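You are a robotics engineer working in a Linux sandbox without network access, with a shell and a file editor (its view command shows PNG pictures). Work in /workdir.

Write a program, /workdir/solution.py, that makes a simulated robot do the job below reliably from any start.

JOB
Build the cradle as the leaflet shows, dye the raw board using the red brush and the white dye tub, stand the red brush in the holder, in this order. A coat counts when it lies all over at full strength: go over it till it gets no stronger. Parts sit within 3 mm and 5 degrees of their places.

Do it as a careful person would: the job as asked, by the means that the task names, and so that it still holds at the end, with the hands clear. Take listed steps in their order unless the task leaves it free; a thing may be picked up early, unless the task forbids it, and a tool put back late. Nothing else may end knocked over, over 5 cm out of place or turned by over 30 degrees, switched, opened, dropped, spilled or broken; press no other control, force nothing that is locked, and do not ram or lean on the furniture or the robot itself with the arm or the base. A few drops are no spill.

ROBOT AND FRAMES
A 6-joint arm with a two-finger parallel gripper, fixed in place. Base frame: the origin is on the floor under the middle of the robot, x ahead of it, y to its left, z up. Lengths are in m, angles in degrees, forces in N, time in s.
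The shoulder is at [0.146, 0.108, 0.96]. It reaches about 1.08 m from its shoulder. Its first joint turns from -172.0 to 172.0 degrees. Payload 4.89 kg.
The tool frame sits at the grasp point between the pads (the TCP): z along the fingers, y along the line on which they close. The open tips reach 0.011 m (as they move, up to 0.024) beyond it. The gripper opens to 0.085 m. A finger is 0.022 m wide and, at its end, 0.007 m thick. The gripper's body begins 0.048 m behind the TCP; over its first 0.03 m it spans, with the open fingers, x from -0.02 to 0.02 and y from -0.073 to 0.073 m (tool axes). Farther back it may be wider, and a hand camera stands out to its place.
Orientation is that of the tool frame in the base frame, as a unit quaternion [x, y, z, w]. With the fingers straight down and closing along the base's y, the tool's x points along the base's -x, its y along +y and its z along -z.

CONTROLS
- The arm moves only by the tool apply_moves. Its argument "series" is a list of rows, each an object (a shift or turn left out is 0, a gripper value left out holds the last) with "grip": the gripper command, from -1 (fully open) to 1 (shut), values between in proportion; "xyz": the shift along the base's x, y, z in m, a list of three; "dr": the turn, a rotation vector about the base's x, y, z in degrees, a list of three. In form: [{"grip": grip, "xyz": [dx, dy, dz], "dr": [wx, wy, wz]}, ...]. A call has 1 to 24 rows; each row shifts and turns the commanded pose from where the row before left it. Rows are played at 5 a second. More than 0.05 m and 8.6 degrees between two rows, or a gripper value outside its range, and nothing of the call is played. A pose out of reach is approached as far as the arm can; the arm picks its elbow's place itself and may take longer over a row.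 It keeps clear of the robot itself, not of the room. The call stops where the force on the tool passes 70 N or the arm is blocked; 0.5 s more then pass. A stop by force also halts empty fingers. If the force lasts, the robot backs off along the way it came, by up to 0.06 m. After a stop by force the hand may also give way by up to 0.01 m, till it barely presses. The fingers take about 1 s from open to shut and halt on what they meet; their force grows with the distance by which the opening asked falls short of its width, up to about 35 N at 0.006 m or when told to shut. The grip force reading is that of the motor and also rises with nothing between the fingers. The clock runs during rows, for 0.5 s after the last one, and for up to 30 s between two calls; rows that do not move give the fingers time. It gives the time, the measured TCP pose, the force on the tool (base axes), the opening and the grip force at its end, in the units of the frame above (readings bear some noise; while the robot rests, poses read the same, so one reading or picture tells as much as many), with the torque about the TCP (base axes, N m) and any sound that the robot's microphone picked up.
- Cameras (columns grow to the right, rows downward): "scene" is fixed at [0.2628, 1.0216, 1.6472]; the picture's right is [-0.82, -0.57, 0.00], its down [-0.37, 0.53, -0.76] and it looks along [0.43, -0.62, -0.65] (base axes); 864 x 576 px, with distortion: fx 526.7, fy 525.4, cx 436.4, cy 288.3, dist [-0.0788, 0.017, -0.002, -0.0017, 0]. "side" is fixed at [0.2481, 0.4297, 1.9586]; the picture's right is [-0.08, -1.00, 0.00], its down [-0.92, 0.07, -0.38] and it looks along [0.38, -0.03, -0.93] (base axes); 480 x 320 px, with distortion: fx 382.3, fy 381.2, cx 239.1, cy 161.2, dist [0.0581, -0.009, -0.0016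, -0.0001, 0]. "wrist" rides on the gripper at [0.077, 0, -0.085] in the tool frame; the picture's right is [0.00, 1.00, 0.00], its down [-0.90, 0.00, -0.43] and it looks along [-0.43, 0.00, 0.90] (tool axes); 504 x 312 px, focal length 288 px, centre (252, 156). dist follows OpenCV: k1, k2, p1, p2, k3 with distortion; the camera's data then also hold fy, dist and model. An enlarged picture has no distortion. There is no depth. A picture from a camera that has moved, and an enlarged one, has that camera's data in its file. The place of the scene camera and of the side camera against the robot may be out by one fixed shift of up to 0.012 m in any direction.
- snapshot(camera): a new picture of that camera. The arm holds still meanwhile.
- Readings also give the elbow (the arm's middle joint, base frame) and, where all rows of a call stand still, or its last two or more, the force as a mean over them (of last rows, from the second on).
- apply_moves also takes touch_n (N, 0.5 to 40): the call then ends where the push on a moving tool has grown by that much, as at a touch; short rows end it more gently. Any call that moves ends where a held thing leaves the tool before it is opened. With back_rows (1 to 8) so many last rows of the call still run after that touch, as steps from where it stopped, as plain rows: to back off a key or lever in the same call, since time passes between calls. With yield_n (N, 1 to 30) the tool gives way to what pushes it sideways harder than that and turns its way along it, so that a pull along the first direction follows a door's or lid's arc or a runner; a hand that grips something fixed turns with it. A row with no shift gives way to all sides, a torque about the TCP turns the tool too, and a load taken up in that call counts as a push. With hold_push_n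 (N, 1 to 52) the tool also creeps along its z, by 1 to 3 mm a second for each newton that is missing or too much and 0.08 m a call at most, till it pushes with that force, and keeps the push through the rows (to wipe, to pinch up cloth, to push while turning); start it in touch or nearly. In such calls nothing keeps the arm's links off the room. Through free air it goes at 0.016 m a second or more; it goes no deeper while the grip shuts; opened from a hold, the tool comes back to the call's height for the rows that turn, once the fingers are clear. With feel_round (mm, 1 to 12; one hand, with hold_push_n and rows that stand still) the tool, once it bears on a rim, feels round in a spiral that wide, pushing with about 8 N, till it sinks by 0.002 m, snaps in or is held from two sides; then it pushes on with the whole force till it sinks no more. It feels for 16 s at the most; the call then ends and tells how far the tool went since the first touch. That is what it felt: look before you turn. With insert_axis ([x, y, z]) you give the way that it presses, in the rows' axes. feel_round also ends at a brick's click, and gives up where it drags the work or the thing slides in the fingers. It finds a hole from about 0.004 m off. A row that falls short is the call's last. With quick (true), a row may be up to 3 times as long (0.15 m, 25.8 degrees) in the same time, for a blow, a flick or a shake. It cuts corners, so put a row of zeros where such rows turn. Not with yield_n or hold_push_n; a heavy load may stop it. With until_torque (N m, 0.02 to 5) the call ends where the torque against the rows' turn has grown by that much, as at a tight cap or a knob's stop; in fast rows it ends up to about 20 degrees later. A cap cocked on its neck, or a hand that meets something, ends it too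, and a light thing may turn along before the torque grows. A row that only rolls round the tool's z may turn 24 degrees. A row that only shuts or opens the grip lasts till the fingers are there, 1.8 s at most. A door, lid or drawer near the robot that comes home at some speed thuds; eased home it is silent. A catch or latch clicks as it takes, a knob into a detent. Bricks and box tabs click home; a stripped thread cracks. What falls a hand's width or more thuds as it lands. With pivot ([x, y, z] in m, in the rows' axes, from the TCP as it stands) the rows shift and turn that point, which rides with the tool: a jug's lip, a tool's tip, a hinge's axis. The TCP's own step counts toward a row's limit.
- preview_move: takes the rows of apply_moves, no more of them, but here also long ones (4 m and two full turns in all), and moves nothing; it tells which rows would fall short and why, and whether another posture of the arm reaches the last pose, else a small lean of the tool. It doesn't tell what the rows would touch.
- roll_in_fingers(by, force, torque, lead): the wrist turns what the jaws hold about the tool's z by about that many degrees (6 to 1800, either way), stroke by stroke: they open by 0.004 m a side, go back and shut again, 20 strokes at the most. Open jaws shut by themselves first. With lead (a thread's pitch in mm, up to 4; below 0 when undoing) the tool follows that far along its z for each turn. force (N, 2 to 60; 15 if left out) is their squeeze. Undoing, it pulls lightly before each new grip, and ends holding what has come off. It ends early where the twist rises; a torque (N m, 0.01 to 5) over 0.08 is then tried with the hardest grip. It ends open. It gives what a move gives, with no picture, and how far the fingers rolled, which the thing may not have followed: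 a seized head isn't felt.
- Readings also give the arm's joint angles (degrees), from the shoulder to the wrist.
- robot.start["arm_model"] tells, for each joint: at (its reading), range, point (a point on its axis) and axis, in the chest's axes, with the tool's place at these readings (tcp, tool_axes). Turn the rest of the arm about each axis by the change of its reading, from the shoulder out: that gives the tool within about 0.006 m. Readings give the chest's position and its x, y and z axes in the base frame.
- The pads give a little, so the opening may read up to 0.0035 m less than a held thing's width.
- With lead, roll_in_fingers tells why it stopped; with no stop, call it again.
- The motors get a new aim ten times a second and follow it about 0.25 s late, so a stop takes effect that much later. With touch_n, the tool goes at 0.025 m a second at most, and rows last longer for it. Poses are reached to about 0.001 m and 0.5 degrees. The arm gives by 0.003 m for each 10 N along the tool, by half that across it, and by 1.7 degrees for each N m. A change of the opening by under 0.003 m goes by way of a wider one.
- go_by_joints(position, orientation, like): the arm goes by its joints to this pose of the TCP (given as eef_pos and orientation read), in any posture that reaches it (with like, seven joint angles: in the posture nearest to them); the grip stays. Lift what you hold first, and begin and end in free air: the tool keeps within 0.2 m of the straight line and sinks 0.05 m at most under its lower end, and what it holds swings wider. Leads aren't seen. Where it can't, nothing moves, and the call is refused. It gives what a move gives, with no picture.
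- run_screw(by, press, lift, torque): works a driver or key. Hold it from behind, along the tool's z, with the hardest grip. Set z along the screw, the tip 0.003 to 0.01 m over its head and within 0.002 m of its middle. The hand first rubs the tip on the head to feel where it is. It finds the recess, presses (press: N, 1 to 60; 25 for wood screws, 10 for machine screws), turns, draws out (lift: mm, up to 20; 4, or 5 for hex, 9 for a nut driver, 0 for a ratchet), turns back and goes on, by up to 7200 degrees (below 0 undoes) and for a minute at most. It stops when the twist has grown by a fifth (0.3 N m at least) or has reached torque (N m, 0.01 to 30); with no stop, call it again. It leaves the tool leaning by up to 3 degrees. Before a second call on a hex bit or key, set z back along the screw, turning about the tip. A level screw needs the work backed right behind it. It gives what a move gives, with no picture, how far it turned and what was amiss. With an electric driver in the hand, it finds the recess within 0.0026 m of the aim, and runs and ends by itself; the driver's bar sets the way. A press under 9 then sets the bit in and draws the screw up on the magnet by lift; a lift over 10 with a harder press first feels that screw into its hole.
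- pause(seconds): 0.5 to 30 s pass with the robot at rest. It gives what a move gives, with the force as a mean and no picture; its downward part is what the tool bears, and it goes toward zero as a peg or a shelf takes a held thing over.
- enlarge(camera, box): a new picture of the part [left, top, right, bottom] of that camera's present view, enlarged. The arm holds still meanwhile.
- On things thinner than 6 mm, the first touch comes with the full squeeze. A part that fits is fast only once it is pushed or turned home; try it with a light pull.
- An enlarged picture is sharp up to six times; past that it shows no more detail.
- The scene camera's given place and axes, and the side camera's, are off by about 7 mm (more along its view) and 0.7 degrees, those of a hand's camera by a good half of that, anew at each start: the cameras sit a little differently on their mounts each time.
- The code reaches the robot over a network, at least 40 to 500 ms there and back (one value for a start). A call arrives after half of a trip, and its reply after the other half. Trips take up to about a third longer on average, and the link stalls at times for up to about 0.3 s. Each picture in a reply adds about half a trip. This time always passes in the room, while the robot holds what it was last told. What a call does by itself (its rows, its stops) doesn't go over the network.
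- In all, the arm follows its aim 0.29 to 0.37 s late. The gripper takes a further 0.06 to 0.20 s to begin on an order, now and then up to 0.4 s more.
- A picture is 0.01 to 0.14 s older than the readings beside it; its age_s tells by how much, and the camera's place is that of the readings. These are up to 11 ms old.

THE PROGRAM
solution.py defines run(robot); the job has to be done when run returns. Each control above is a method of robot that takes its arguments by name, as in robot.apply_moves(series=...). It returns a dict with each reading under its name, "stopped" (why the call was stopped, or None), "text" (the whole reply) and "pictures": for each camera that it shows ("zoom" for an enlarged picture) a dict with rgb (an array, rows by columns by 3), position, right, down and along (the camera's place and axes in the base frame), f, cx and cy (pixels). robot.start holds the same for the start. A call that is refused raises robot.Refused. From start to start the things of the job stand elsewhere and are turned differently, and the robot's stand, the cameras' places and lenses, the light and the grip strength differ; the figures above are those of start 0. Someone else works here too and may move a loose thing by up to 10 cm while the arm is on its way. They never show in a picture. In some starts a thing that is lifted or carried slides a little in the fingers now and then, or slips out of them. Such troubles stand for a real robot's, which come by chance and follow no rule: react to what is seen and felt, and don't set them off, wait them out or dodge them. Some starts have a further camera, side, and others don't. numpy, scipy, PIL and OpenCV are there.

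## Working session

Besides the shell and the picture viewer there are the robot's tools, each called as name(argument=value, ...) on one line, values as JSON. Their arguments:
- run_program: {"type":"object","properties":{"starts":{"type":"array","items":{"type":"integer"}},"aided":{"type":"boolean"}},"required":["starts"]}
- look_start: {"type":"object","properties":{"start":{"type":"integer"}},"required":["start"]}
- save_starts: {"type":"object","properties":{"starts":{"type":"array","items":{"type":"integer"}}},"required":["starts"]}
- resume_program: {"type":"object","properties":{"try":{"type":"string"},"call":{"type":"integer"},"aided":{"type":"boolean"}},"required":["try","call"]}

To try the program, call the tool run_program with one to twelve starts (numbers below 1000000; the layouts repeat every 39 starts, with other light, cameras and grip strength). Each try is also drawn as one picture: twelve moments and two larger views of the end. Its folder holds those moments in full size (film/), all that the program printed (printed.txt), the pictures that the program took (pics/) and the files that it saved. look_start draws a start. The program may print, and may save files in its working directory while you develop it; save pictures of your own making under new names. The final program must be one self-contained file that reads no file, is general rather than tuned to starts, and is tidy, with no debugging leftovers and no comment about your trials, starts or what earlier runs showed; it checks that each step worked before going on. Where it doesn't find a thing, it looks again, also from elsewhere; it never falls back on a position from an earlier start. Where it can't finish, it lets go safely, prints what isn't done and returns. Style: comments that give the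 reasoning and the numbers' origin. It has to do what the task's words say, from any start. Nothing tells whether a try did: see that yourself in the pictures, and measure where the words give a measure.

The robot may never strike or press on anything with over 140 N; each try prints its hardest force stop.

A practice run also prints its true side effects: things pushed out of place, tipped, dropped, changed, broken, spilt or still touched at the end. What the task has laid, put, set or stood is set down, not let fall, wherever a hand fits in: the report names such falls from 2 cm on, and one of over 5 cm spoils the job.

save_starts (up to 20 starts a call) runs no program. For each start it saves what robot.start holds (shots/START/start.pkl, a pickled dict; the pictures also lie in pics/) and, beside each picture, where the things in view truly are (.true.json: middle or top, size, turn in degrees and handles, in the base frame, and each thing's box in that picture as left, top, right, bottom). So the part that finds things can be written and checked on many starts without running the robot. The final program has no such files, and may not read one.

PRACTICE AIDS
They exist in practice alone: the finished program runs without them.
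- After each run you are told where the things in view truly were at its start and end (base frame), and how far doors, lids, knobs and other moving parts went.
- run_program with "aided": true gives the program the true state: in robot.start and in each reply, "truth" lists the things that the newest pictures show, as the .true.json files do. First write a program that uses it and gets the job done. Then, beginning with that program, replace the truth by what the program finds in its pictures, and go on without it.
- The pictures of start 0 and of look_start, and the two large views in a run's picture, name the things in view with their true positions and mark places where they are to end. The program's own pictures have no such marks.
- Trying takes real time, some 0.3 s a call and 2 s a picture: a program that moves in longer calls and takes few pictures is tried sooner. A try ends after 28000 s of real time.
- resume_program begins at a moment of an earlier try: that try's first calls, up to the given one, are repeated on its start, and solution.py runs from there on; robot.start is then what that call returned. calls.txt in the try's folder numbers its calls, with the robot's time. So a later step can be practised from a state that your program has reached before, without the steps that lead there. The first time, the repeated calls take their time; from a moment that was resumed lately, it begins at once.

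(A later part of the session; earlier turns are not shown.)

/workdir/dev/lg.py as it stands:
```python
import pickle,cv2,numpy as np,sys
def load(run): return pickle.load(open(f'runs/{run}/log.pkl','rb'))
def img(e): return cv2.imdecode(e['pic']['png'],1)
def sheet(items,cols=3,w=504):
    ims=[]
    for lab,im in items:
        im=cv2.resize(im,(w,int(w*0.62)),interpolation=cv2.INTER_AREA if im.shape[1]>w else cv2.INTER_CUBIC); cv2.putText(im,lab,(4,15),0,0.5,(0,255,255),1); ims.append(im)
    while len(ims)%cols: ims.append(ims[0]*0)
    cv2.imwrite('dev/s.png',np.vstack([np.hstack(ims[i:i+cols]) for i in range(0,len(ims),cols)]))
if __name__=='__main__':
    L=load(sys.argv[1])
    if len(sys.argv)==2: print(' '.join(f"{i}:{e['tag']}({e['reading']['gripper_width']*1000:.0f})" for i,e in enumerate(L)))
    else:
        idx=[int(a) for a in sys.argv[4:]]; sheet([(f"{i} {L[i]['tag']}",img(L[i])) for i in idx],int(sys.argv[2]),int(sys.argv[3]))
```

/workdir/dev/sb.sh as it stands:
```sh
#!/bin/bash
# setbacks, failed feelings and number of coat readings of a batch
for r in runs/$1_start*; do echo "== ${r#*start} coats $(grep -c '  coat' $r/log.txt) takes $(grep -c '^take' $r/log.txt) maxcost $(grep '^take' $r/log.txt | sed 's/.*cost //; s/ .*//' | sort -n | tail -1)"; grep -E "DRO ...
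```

run_program(starts=[1041,1042,1043,1044,1045,1046,1047,1048,1049,1050,1051,1052], aided=true)

```text
start 1041: the program ran to its end; ended at 876 s after 468 calls; force stops 0; side effects: none; picture: runs/060_start1041/film.png
truly, at the start (base frame, m): notched bearer middle [0.605, 0.514, 0.812], turned -90.0 degrees; short nail bar middle [0.711, -0.15, 0.818], turned 42.0 degrees; notched bearer middle [0.657, 0.546, 0.812], turned -92.0 degrees; short nail bar middle [0.679, 0.021, 0.818], turned -175.0 degrees; raw board middle [0.608, 0.222, 0.808], turned 83.0 degrees; red brush middle [0.778, -0.065, 0.886], turned -90.0 degrees; white dye tub middle [0.78, 0.042, 0.828], turned -110.0 degrees; holder top [0.778, -0.065, 0.804], turned -90.0 degrees
truly, at the end (base frame, m): notched bearer middle [0.713, 0.24, 0.821], turned -90.0 degrees; short nail bar middle [0.755, 0.335, 0.838], turned -90.0 degrees; notched bearer middle [0.797, 0.24, 0.821], turned -90.0 degrees; short nail bar middle [0.755, 0.145, 0.838], turned -90.0 degrees; raw board middle [0.755, 0.24, 0.864], turned 90.0 degrees; red brush middle [0.779, -0.065, 0.886], turned -90.0 degrees; white dye tub middle [0.78, 0.042, 0.828], turned -110.0 degrees; holder top [0.778, -0.065, 0.804], turned -90.0 degrees
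Done: cradle built, board dyed, brush in its holder. | setbacks 3

start 1042: the program ran to its end; ended at 844 s after 455 calls; force stops 0; side effects: none; picture: runs/060_start1042/film.png
truly, at the start (base frame, m): notched bearer middle [0.653, 0.501, 0.812], turned -90.0 degrees; short nail bar middle [0.647, -0.068, 0.818], turned 4.0 degrees; notched bearer middle [0.713, 0.521, 0.812], turned -88.0 degrees; short nail bar middle [0.717, -0.074, 0.818], turned -4.0 degrees; raw board middle [0.68, 0.164, 0.808], turned -89.0 degrees; red brush middle [0.828, -0.115, 0.886], turned -90.0 degrees; white dye tub middle [0.839, -0.015, 0.828], turned -32.0 degrees; holder top [0.828, -0.115, 0.804], turned -90.0 degrees
truly, at the end (base frame, m): notched bearer middle [0.847, 0.19, 0.821], turned -90.0 degrees; short nail bar middle [0.804, 0.095, 0.838], turned -90.0 degrees; notched bearer middle [0.763, 0.19, 0.821], turned -90.0 degrees; short nail bar middle [0.805, 0.285, 0.838], turned -90.0 degrees; raw board middle [0.804, 0.191, 0.864], turned -90.0 degrees; red brush middle [0.828, -0.116, 0.886], turned -90.0 degrees; white dye tub middle [0.839, -0.015, 0.828], turned -32.0 degrees; holder top [0.828, -0.115, 0.804], turned -90.0 degrees
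Done: cradle built, board dyed, brush in its holder. | setbacks 1

start 1043: the program ran to its end; ended at 853 s after 429 calls; force stops 0; side effects: none; picture: runs/060_start1043/film.png
truly, at the start (base frame, m): notched bearer middle [0.668, 0.596, 0.812], turned -90.0 degrees; short nail bar middle [0.77, -0.138, 0.818], turned -110.0 degrees; notched bearer middle [0.713, 0.6, 0.812], turned -92.0 degrees; short nail bar middle [0.697, -0.015, 0.818], turned 149.0 degrees; raw board middle [0.666, 0.304, 0.808], turned -91.0 degrees; red brush middle [0.828, -0.015, 0.886], turned -90.0 degrees; white dye tub middle [0.836, 0.088, 0.828], turned 158.0 degrees; holder top [0.828, -0.015, 0.804], turned -90.0 degrees
truly, at the end (base frame, m): notched bearer middle [0.847, 0.29, 0.821], turned -90.0 degrees; short nail bar middle [0.805, 0.194, 0.838], turned -90.0 degrees; notched bearer middle [0.763, 0.29, 0.821], turned -90.0 degrees; short nail bar middle [0.805, 0.385, 0.838], turned -90.0 degrees; raw board middle [0.805, 0.29, 0.864], turned -90.0 degrees; red brush middle [0.827, -0.016, 0.886], turned -91.0 degrees; white dye tub middle [0.836, 0.088, 0.828], turned 158.0 degrees; holder top [0.828, -0.015, 0.804], turned -90.0 degrees
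Done: cradle built, board dyed, brush in its holder. | setbacks 0

start 1044: the program ran to its end; ended at 743 s after 421 calls; force stops 0; side effects: none; picture: runs/060_start1044/film.png
truly, at the start (base frame, m): notched bearer middle [0.69, 0.431, 0.812], turned -101.0 degrees; short nail bar middle [0.7, -0.2, 0.818], turned -172.0 degrees; notched bearer middle [0.774, 0.423, 0.812], turned -83.0 degrees; short nail bar middle [0.786, -0.164, 0.818], turned -177.0 degrees; raw board middle [0.715, 0.134, 0.808], turned -81.0 degrees; red brush middle [0.878, -0.165, 0.886], turned -90.0 degrees; white dye tub middle [0.894, -0.062, 0.828], turned 90.0 degrees; holder top [0.878, -0.165, 0.804], turned -90.0 degrees
truly, at the end (base frame, m): notched bearer middle [0.897, 0.14, 0.821], turned -90.0 degrees; short nail bar middle [0.855, 0.236, 0.838], turned -90.0 degrees; notched bearer middle [0.813, 0.14, 0.821], turned -90.0 degrees; short nail bar middle [0.856, 0.045, 0.838], turned -90.0 degrees; raw board middle [0.854, 0.14, 0.864], turned -90.0 degrees; red brush middle [0.878, -0.165, 0.886], turned -90.0 degrees; white dye tub middle [0.894, -0.062, 0.828], turned 90.0 degrees; holder top [0.878, -0.165, 0.804], turned -90.0 degrees
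Done: cradle built, board dyed, brush in its holder. | setbacks 0

start 1045: the program ran to its end; ended at 737 s after 422 calls; force stops 0; side effects: none; picture: runs/060_start1045/film.png
truly, at the start (base frame, m): notched bearer middle [0.604, 0.59, 0.812], turned 92.0 degrees; short nail bar middle [0.722, -0.138, 0.818], turned -79.0 degrees; notched bearer middle [0.665, 0.563, 0.812], turned -98.0 degrees; short nail bar middle [0.625, -0.006, 0.818], turned 22.0 degrees; raw board middle [0.635, 0.205, 0.808], turned -90.0 degrees; red brush middle [0.778, -0.065, 0.886], turned -90.0 degrees; white dye tub middle [0.74, 0.025, 0.828], turned -156.0 degrees
truly, at the end (base frame, m): notched bearer middle [0.797, 0.24, 0.821], turned 90.0 degrees; short nail bar middle [0.755, 0.335, 0.838], turned -90.0 degrees; notched bearer middle [0.713, 0.24, 0.821], turned -90.0 degrees; short nail bar middle [0.755, 0.145, 0.838], turned -90.0 degrees; raw board middle [0.755, 0.241, 0.864], turned -90.0 degrees; red brush middle [0.778, -0.065, 0.886], turned -90.0 degrees; white dye tub middle [0.74, 0.025, 0.828], turned -156.0 degrees
Done: cradle built, board dyed, brush in its holder. | setbacks 0

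start 1046: the program ran to its end; ended at 2011 s after 859 calls; force stops 0; side effects: np bearer0 on the floor; picture: runs/060_start1046/film.png
truly, at the start (base frame, m): notched bearer middle [0.675, 0.588, 0.812], turned -93.0 degrees; short nail bar middle [0.691, 0.045, 0.818], turned -1.0 degrees; notched bearer middle [0.756, 0.633, 0.812], turned 74.0 degrees; short nail bar middle [0.742, 0.058, 0.818], turned 3.0 degrees; raw board middle [0.721, 0.285, 0.808], turned -88.0 degrees; red brush middle [0.878, -0.015, 0.886], turned -90.0 degrees; white dye tub middle [0.854, 0.092, 0.828], turned -24.0 degrees; holder top [0.878, -0.015, 0.804], turned -90.0 degrees
truly, at the end (base frame, m): notched bearer middle [0.347, -0.037, 0.012], turned -36.0 degrees; short nail bar middle [0.691, 0.045, 0.818], turned -1.0 degrees; notched bearer middle [0.897, 0.29, 0.821], turned 90.0 degrees; short nail bar middle [0.742, 0.058, 0.818], turned 3.0 degrees; raw board middle [0.721, 0.285, 0.808], turned -87.0 degrees; red brush middle [0.878, -0.015, 0.886], turned -90.0 degrees; white dye tub middle [0.854, 0.092, 0.828], turned -24.0 degrees; holder top [0.878, -0.015, 0.804], turned -90.0 degrees
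Not done: the cradle is not complete; the coat is not known to be at full strength; the bearer was l | setbacks 16

start 1047: the program ran to its end; ended at 968 s after 502 calls; force stops 0; side effects: none; picture: runs/060_start1047/film.png
truly, at the start (base frame, m): notched bearer middle [0.712, 0.472, 0.812], turned -88.0 degrees; short nail bar middle [0.698, -0.101, 0.818], turned -3.0 degrees; notched bearer middle [0.786, 0.48, 0.812], turned 87.0 degrees; short nail bar middle [0.799, -0.033, 0.818], turned -53.0 degrees; raw board middle [0.714, 0.21, 0.808], turned -91.0 degrees; red brush middle [0.878, -0.115, 0.886], turned -90.0 degrees; white dye tub middle [0.811, -0.203, 0.828], turned 149.0 degrees; holder top [0.878, -0.115, 0.804], turned -90.0 degrees
truly, at the end (base frame, m): notched bearer middle [0.813, 0.19, 0.821], turned -90.0 degrees; short nail bar middle [0.855, 0.095, 0.838], turned -90.0 degrees; notched bearer middle [0.897, 0.19, 0.821], turned 90.0 degrees; short nail bar middle [0.854, 0.286, 0.838], turned -90.0 degrees; raw board middle [0.854, 0.189, 0.864], turned -90.0 degrees; red brush middle [0.878, -0.116, 0.886], turned -90.0 degrees; white dye tub middle [0.811, -0.203, 0.828], turned 149.0 degrees; holder top [0.878, -0.115, 0.804], turned -90.0 degrees
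Done: cradle built, board dyed, brush in its holder. | setbacks 1

start 1048: the program ran to its end; ended at 757 s after 419 calls; force stops 0; side effects: none; picture: runs/060_start1048/film.png
truly, at the start (base frame, m): notched bearer middle [0.589, 0.532, 0.812], turned -91.0 degrees; short nail bar middle [0.656, -0.139, 0.818], turned -73.0 degrees; notched bearer middle [0.637, 0.515, 0.812], turned -90.0 degrees; short nail bar middle [0.616, 0.03, 0.818], turned 27.0 degrees; raw board middle [0.618, 0.237, 0.808], turned -90.0 degrees; red brush middle [0.778, -0.065, 0.886], turned -90.0 degrees; white dye tub middle [0.742, 0.05, 0.828], turned 164.0 degrees; holder top [0.778, -0.065, 0.804], turned -90.0 degrees
truly, at the end (base frame, m): notched bearer middle [0.713, 0.24, 0.821], turned -90.0 degrees; short nail bar middle [0.755, 0.336, 0.838], turned -90.0 degrees; notched bearer middle [0.797, 0.24, 0.821], turned -90.0 degrees; short nail bar middle [0.755, 0.145, 0.838], turned -90.0 degrees; raw board middle [0.756, 0.24, 0.864], turned -90.0 degrees; red brush middle [0.778, -0.065, 0.886], turned -90.0 degrees; white dye tub middle [0.742, 0.05, 0.828], turned 164.0 degrees; holder top [0.778, -0.065, 0.804], turned -90.0 degrees
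Done: cradle built, board dyed, brush in its holder. | setbacks 0

start 1049: the program ran to its end; ended at 922 s after 431 calls; force stops 0; side effects: none; picture: runs/060_start1049/film.png
truly, at the start (base frame, m): notched bearer middle [0.714, 0.602, 0.812], turned -96.0 degrees; short nail bar middle [0.699, 0.032, 0.818], turned -9.0 degrees; notched bearer middle [0.783, 0.626, 0.812], turned -89.0 degrees; short nail bar middle [0.791, 0.068, 0.818], turned 10.0 degrees; raw board middle [0.714, 0.291, 0.808], turned -92.0 degrees; red brush middle [0.878, -0.015, 0.886], turned -90.0 degrees; white dye tub middle [0.868, -0.128, 0.828], turned 51.0 degrees; holder top [0.878, -0.015, 0.804], turned -90.0 degrees
truly, at the end (base frame, m): notched bearer middle [0.897, 0.29, 0.821], turned -90.0 degrees; short nail bar middle [0.856, 0.385, 0.838], turned -90.0 degrees; notched bearer middle [0.813, 0.29, 0.821], turned -90.0 degrees; short nail bar middle [0.855, 0.195, 0.838], turned -90.0 degrees; raw board middle [0.856, 0.29, 0.864], turned -90.0 degrees; red brush middle [0.879, -0.015, 0.886], turned -90.0 degrees; white dye tub middle [0.868, -0.128, 0.828], turned 51.0 degrees; holder top [0.878, -0.015, 0.804], turned -90.0 degrees
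Done: cradle built, board dyed, brush in its holder. | setbacks 0

start 1050: the program ran to its end; ended at 918 s after 411 calls; force stops 0; side effects: none; picture: runs/060_start1050/film.png
truly, at the start (base frame, m): notched bearer middle [0.641, 0.501, 0.812], turned -93.0 degrees; short nail bar middle [0.663, -0.026, 0.818], turned 179.0 degrees; notched bearer middle [0.7, 0.489, 0.812], turned -89.0 degrees; short nail bar middle [0.72, -0.194, 0.818], turned 88.0 degrees; raw board middle [0.657, 0.196, 0.808], turned -92.0 degrees; red brush middle [0.828, -0.115, 0.886], turned -90.0 degrees; white dye tub middle [0.791, -0.009, 0.828], turned 160.0 degrees; holder top [0.828, -0.115, 0.804], turned -90.0 degrees
truly, at the end (base frame, m): notched bearer middle [0.763, 0.19, 0.821], turned -90.0 degrees; short nail bar middle [0.805, 0.285, 0.838], turned -90.0 degrees; notched bearer middle [0.847, 0.19, 0.821], turned -90.0 degrees; short nail bar middle [0.804, 0.094, 0.838], turned -90.0 degrees; raw board middle [0.805, 0.19, 0.864], turned -90.0 degrees; red brush middle [0.827, -0.119, 0.887], turned -90.0 degrees; white dye tub middle [0.791, -0.009, 0.828], turned 160.0 degrees; holder top [0.828, -0.115, 0.804], turned -90.0 degrees
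Done: cradle built, board dyed, brush in its holder. | setbacks 0

start 1051: the program ran to its end; ended at 806 s after 413 calls; force stops 0; side effects: none; picture: runs/060_start1051/film.png
truly, at the start (base frame, m): notched bearer middle [0.759, 0.415, 0.812], turned -94.0 degrees; short nail bar middle [0.758, -0.076, 0.818], turned 176.0 degrees; notched bearer middle [0.812, 0.488, 0.812], turned -89.0 degrees; short nail bar middle [0.87, -0.203, 0.818], turned 82.0 degrees; raw board middle [0.764, 0.15, 0.808], turned -81.0 degrees; red brush middle [0.928, -0.115, 0.886], turned -90.0 degrees; white dye tub middle [0.902, -0.029, 0.828], turned -58.0 degrees; holder top [0.928, -0.115, 0.804], turned -90.0 degrees
truly, at the end (base frame, m): notched bearer middle [0.947, 0.189, 0.821], turned -90.0 degrees; short nail bar middle [0.906, 0.285, 0.838], turned -90.0 degrees; notched bearer middle [0.863, 0.19, 0.821], turned -90.0 degrees; short nail bar middle [0.904, 0.094, 0.838], turned -90.0 degrees; raw board middle [0.905, 0.189, 0.864], turned -90.0 degrees; red brush middle [0.926, -0.115, 0.886], turned -90.0 degrees; white dye tub middle [0.902, -0.029, 0.828], turned -58.0 degrees; holder top [0.928, -0.115, 0.804], turned -90.0 degrees
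Done: cradle built, board dyed, brush in its holder. | setbacks 0

start 1052: the program ran to its end; ended at 824 s after 405 calls; force stops 0; side effects: none; picture: runs/060_start1052/film.png
truly, at the start (base frame, m): notched bearer middle [0.755, 0.466, 0.812], turned -88.0 degrees; short nail bar middle [0.789, -0.063, 0.818], turned 165.0 degrees; notched bearer middle [0.807, 0.481, 0.812], turned -92.0 degrees; short nail bar middle [0.865, -0.18, 0.818], turned -178.0 degrees; raw board middle [0.763, 0.186, 0.808], turned -91.0 degrees; red brush middle [0.928, -0.115, 0.886], turned -90.0 degrees; white dye tub middle [0.937, -0.018, 0.828], turned -105.0 degrees; holder top [0.928, -0.115, 0.804], turned -90.0 degrees
truly, at the end (base frame, m): notched bearer middle [0.863, 0.19, 0.821], turned -90.0 degrees; short nail bar middle [0.906, 0.285, 0.838], turned -90.0 degrees; notched bearer middle [0.947, 0.19, 0.821], turned -90.0 degrees; short nail bar middle [0.906, 0.095, 0.838], turned -90.0 degrees; raw board middle [0.905, 0.191, 0.864], turned -90.0 degrees; red brush middle [0.928, -0.115, 0.886], turned -90.0 degrees; white dye tub middle [0.937, -0.018, 0.828], turned -105.0 degrees; holder top [0.928, -0.115, 0.804], turned -90.0 degrees
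Done: cradle built, board dyed, brush in its holder. | setbacks 0
```

```bash
cd /workdir && dev/sb.sh 060 | grep -v "takes 6"; sed -n '1p;8,9p;11,40p' runs/060_start1046/log.txt | cut -c1-140; python3 dev/lg.py 059_start1032 3 640 45 55 60
```

```text
== 1041 coats 3 takes 9 maxcost 3.1
!slip
 found q0.92 [ 0.696 -0.156 0.8 ] bar err [-0.9 0.7 -0.3] yaw -0.3
!the bar is not where it was
 found q0.52 [ 0.762 -0.173 0.8 ] bar err [ 13.9 -18.8 -0.3] yaw -0.3
!the bar lies otherwise than was planned for
== 1042 coats 3 takes 7 maxcost 3.7
!slip
 found q0.90 [0.652 0.503 0.8 ] bearer err [ 0.8 0.7 -0.4] yaw -0.3
== 1046 coats 0 takes 3 maxcost 5.9
!slip
 found q0.73 [0.673 0.33 0.812] bearer err [ 1.3 0.5 -0. ] yaw -0.3 tilt 90/90
!slip
!did not find the bearer again
== 1047 coats 3 takes 8 maxcost 5.9
!slip
 found q0.63 [0.834 0.19 0.821] bearer err [-0.4 -0.5 0.1] yaw -0.0 tilt 88/90
survey [0.8561 0.2906 0.8001] 89.93 cam [-0.9 -1.1 -4.1] [-0.03 -0.47  0.22] front 0.205 
   bearer [297.7 180.5   0. ] -93.1 err [1.  0.4 0.1] yaw -0.1 
   nail bar [-245.4  163.9    0. ] 89.4 err [0.8 0.4 0.1] yaw 0.4 
take bearer t=34.8 cost 0.6 roll 0 w 0.024 at [ 2.  0. 28.] z [ 0.01  0.17 -0.98]
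   sight #8/1 q0.84 bearer err [1.  0.5 0.1] yaw -0.0
   sight #9/1 q0.83 bearer err [1.2 0.2 0.1] yaw -0.0
   hold #10 q0.95 moved [ 0.6  1.1 -0. ] [ 0.   0.2 -0. ] bearer err [ 0.7 -0.6  0.5] yaw -0.3
Setback: it slipped out of the fingers
find_again bearer [0.713 0.359 0.836] # 11
   sight #13/3 q0.18 bearer NONE bearer err [53.  29.5 35.9] yaw -0.3 tilt 0/90
   found q0.73 [0.673 0.33  0.812] bearer err [ 1.3  0.5 -0. ] yaw -0.3 tilt 90/90
take bearer t=96.4 cost 0.7 roll 0 w 0.024 at [ 4.  0. 29.] z [ 0.07  0.25 -0.97]
   sight #14/1 q0.90 bearer err [0.8 0.4 0.1] yaw -0.2
   sight #15/1 q0.89 bearer err [1.  0.6 0.1] yaw -0.1
   hold #16 q0.95 moved [ 0.4  1.  -0.2] [ 0.   0.1 -0.1] bearer err [ 0.7 -0.2 -0.3] yaw -0.1
   hold #17 q0.95 moved [0.5 0.4 0.4] [ 0.  -0.  -0.1] bearer err [ 1.3 -0.3  0.8] yaw -0.5
   pressed left 0.5 off [ 0.  -1.3] F [-0.39  0.15  4.01]
   seat True left 0.5 F [-0.39  0.15  4.01]
   sight #18/1 q0.64 bearer err [1.3 0.1 0.1] yaw -0.1
   staged 5.9 [168. 142. 125.]
take bearer t=150.5 cost 5.9 roll 0 w 0.023 at [-23. -17.  11.] z [ 0.    0.5  -0.87]
   sight #19/1 q0.77 bearer err [ 0.9  0.2 -0. ] yaw -0.5 tilt 90/90
   sight #20/1 q0.79 bearer err [ 1.1 -1.1 -0. ] yaw -0.4 tilt 90/90
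   hold #21 q0.87 moved [-2.  -0.8 -1.5] [ 0.1 -0.1  0.8] bearer err [ 0.5 -2.   1. ] yaw -0.2 tilt 90/90
Setback: it slipped out of the fingers
find_again bearer [0.69  0.329 0.892] # 22
   sight #24/3 q0.21 bearer NONE bearer err [-219.1   39.2   71.2] yaw 0.8 tilt 90/0
   sight #27/3 q0.22 bearer NONE bearer err [-219.1   39.2   71.2] yaw 0.8 tilt 90/0
Setback: did not find the bearer again
find_again bearer [0.69  0.329 0.892] # 46
   sight #48/3 q0.22 bearer NONE bearer err [-219.1   39.2   71.2] yaw 0.8 tilt 90/0
   sight #51/3 q0.23 bearer NONE bearer err [-219.1   39.2   71.2] yaw 0.8 tilt 90/0
Setback: did not find the bearer again
```

View /workdir/dev/s.png

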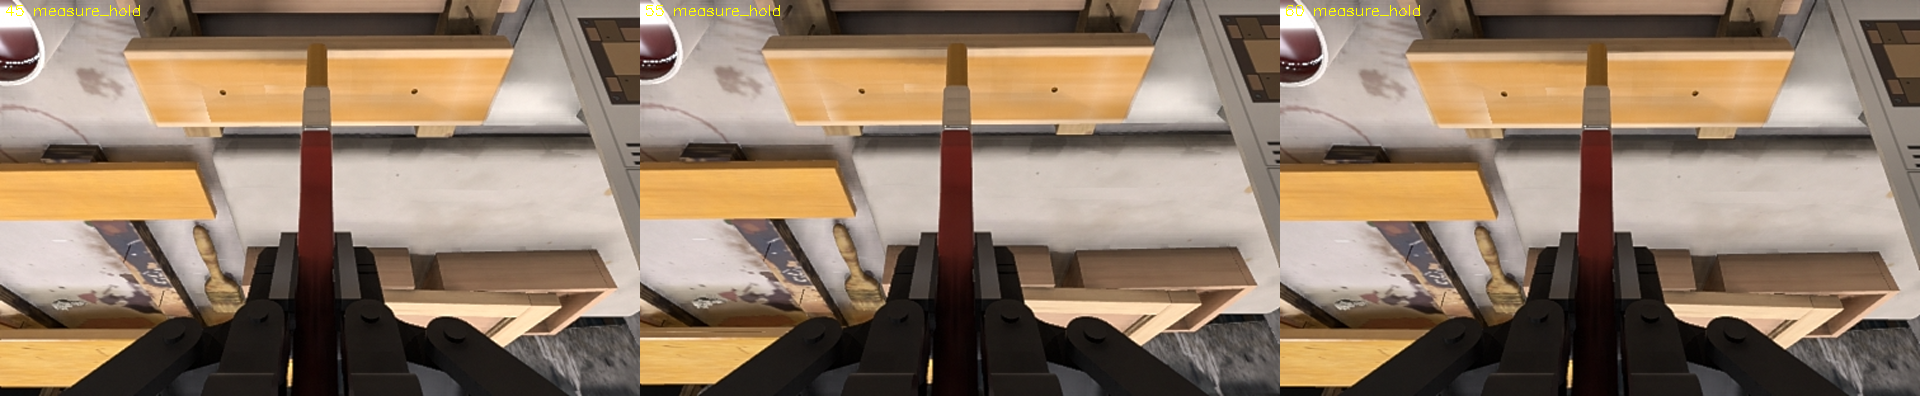

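```bash
cd /workdir && cat dev/src/96_flip.py dev/src/96_drop.py dev/drop.sh dev/mm.sh; wc -l dev/mk.py; python3 - <<'EOF'
import sys; sys.path[:0]=['dev']
import lg
L=lg.load('059_start1032'); lg.sheet([(str(i),lg.img(L[i])) for i in (-2,-1)],2,700)
EOF
```

```text
# test: parts are first laid on a wrong face, to practise turning them
LIMIT[0]=2600
_survey0=Scout.survey
def _flip(self,part,k):
    shape,P=part.shape,self.plan; goal=resting(shape,part.frame@about_length(shape,90*k),P.bench)
    if gaps(goal@shape.hull,P.obstacles(part)[1:]).min()<0.004: return
    W=P.ways_to_take(part,part.frame)
    for spot in itertools.islice(P.spots(part,[pose(turn=(0,90,0)),pose(turn=(0,-90,0))],part.place),200):
        g=P.best_for(part,W,[spot])
        if g.cost<8 and P.best_for(part,P.ways_to_take(part,spot,False),[goal]).cost<7:
            print('DROP flip',shape.name,k); self.take(part,g); self.deliver(spot); self.bring([part],[goal]); part.unsure=True; return True
def _survey(self):
    _survey0(self); rng=np.random.default_rng(int(self.arm.robot.start['pictures']['wrist']['rgb'].sum())+__SEED__)
    for shape in (BEARER,BAR):
        for _ in range(3):
            try:
                if _flip(self,self.all_of(shape)[rng.integers(2)],int(rng.integers(1,4))): break
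            except Trouble as t: print('Setback: (flip)',t); self.recover(True); break
Job.survey=_survey
Job.dye=lambda s:setattr(s,'coated',True)
# test: things are let go of in mid-carry, to practise recovery
LIMIT[0]=1500
MODE=__MODE__
_D=dict(n=0,rng=None,last=-99)
_follow=Arm.follow; _travel=Scout.travel
def _drop_travel(self,end):
    if _D['rng'] is None: _D['rng']=np.random.default_rng(int(self.arm.robot.start['pictures']['wrist']['rgb'].sum())+__SEED__)
    rng=_D['rng']; h=self.held
    if h and _D['n']<MODE['most'] and rng.random()<MODE['brush' if h.shape is BRUSH else 'part'] and self.arm.reading['clock']<MODE.get('until',1100):
        load=(inv(self.grasp)@h.shape.middle)[:3,3]; path=self.plan.route(end,self.moving(),self.plan.obstacles(h),load); arm=self.arm
        if np.linalg.norm(end[:3,3]-arm.tool[:3,3])>0.06:
            _D['n']+=1; k=int(rng.integers(1,len(path))); 
            if k>6: arm.follow(path[:k-5]); path=path[k-5:k]
            else: path=path[:k]
            st=[arm.tool]+arm.line(arm.tool,path[0],0.048)+list(path[1:])
            rows=[{"xyz":(b[:3,3]-a[:3,3]).tolist(),"dr":turn_of(b@inv(a)).tolist()} for a,b in zip(st,st[1:])]
            rows[-1]['grip']=float(np.clip(1-2*(arm.opening+0.012)/WIDE_OPEN,-1,1)); arm.last=arm.tool
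            arm.reading=arm.robot.apply_moves(series=rows+[{},{}]); F=arm.tool@inv(self.grasp)
            print('DROP',h.shape.name,(apply(inv(self.plan.origin),(F@h.shape.middle)[:3,3])*1000).round(),'t',arm.reading['clock'])
            arm.reading=arm.robot.apply_moves(series=[{'grip':1.0}]); arm.reading=arm.robot.pause(seconds=1)
            if arm.opening<arm.holding-0.006:
                arm.holding=0; raise Lost('it slipped out of the fingers')
            print('   caught again',arm.opening)
    return _travel(self,end)
Scout.travel=_drop_travel
if MODE.get('nodye'): Job.dye=lambda s:setattr(s,'coated',True)
if MODE.get('quick'):
    def _quick_paint(self,board,lane):
        self.travel(self.upright_at(apply(board.frame,(0,lane,BOARD.size[2]+0.02)))@self.grasp); self.measure_hold()
    Job.paint=_quick_paint; DYED=-1; NO_STRONGER=9
    _dye=Job.dye
    def _more(self):
        _dye(self); self.coated=_D['n']>=MODE['most'] or len(self.shades)>3
    Job.dye=_more
#!/bin/bash
cd /workdir; python3 dev/build.py 90_dev 96_drop; sed -i "s/__MODE__/$1/; s/__SEED__/${2:-0}/" solution.py; python3 -c "import solution"
#!/bin/bash
cd /workdir; export OMP_NUM_THREADS=1
timeout 560 python3 -W ignore dev/mk.py $1 0 1 2 3 4 5 6 7 8 9 10 11 > dev/o1.txt 2>&1 &
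timeout 560 python3 -W ignore dev/mk.py $1 12 13 14 15 16 17 18 19 20 21 22 23 24 > dev/o2.txt 2>&1; wait; cat dev/o1.txt dev/o2.txt | sed 's/earer //g; s/l bar //g; s/board //; s/brush //; s/ r0//g'
75 dev/mk.py
```

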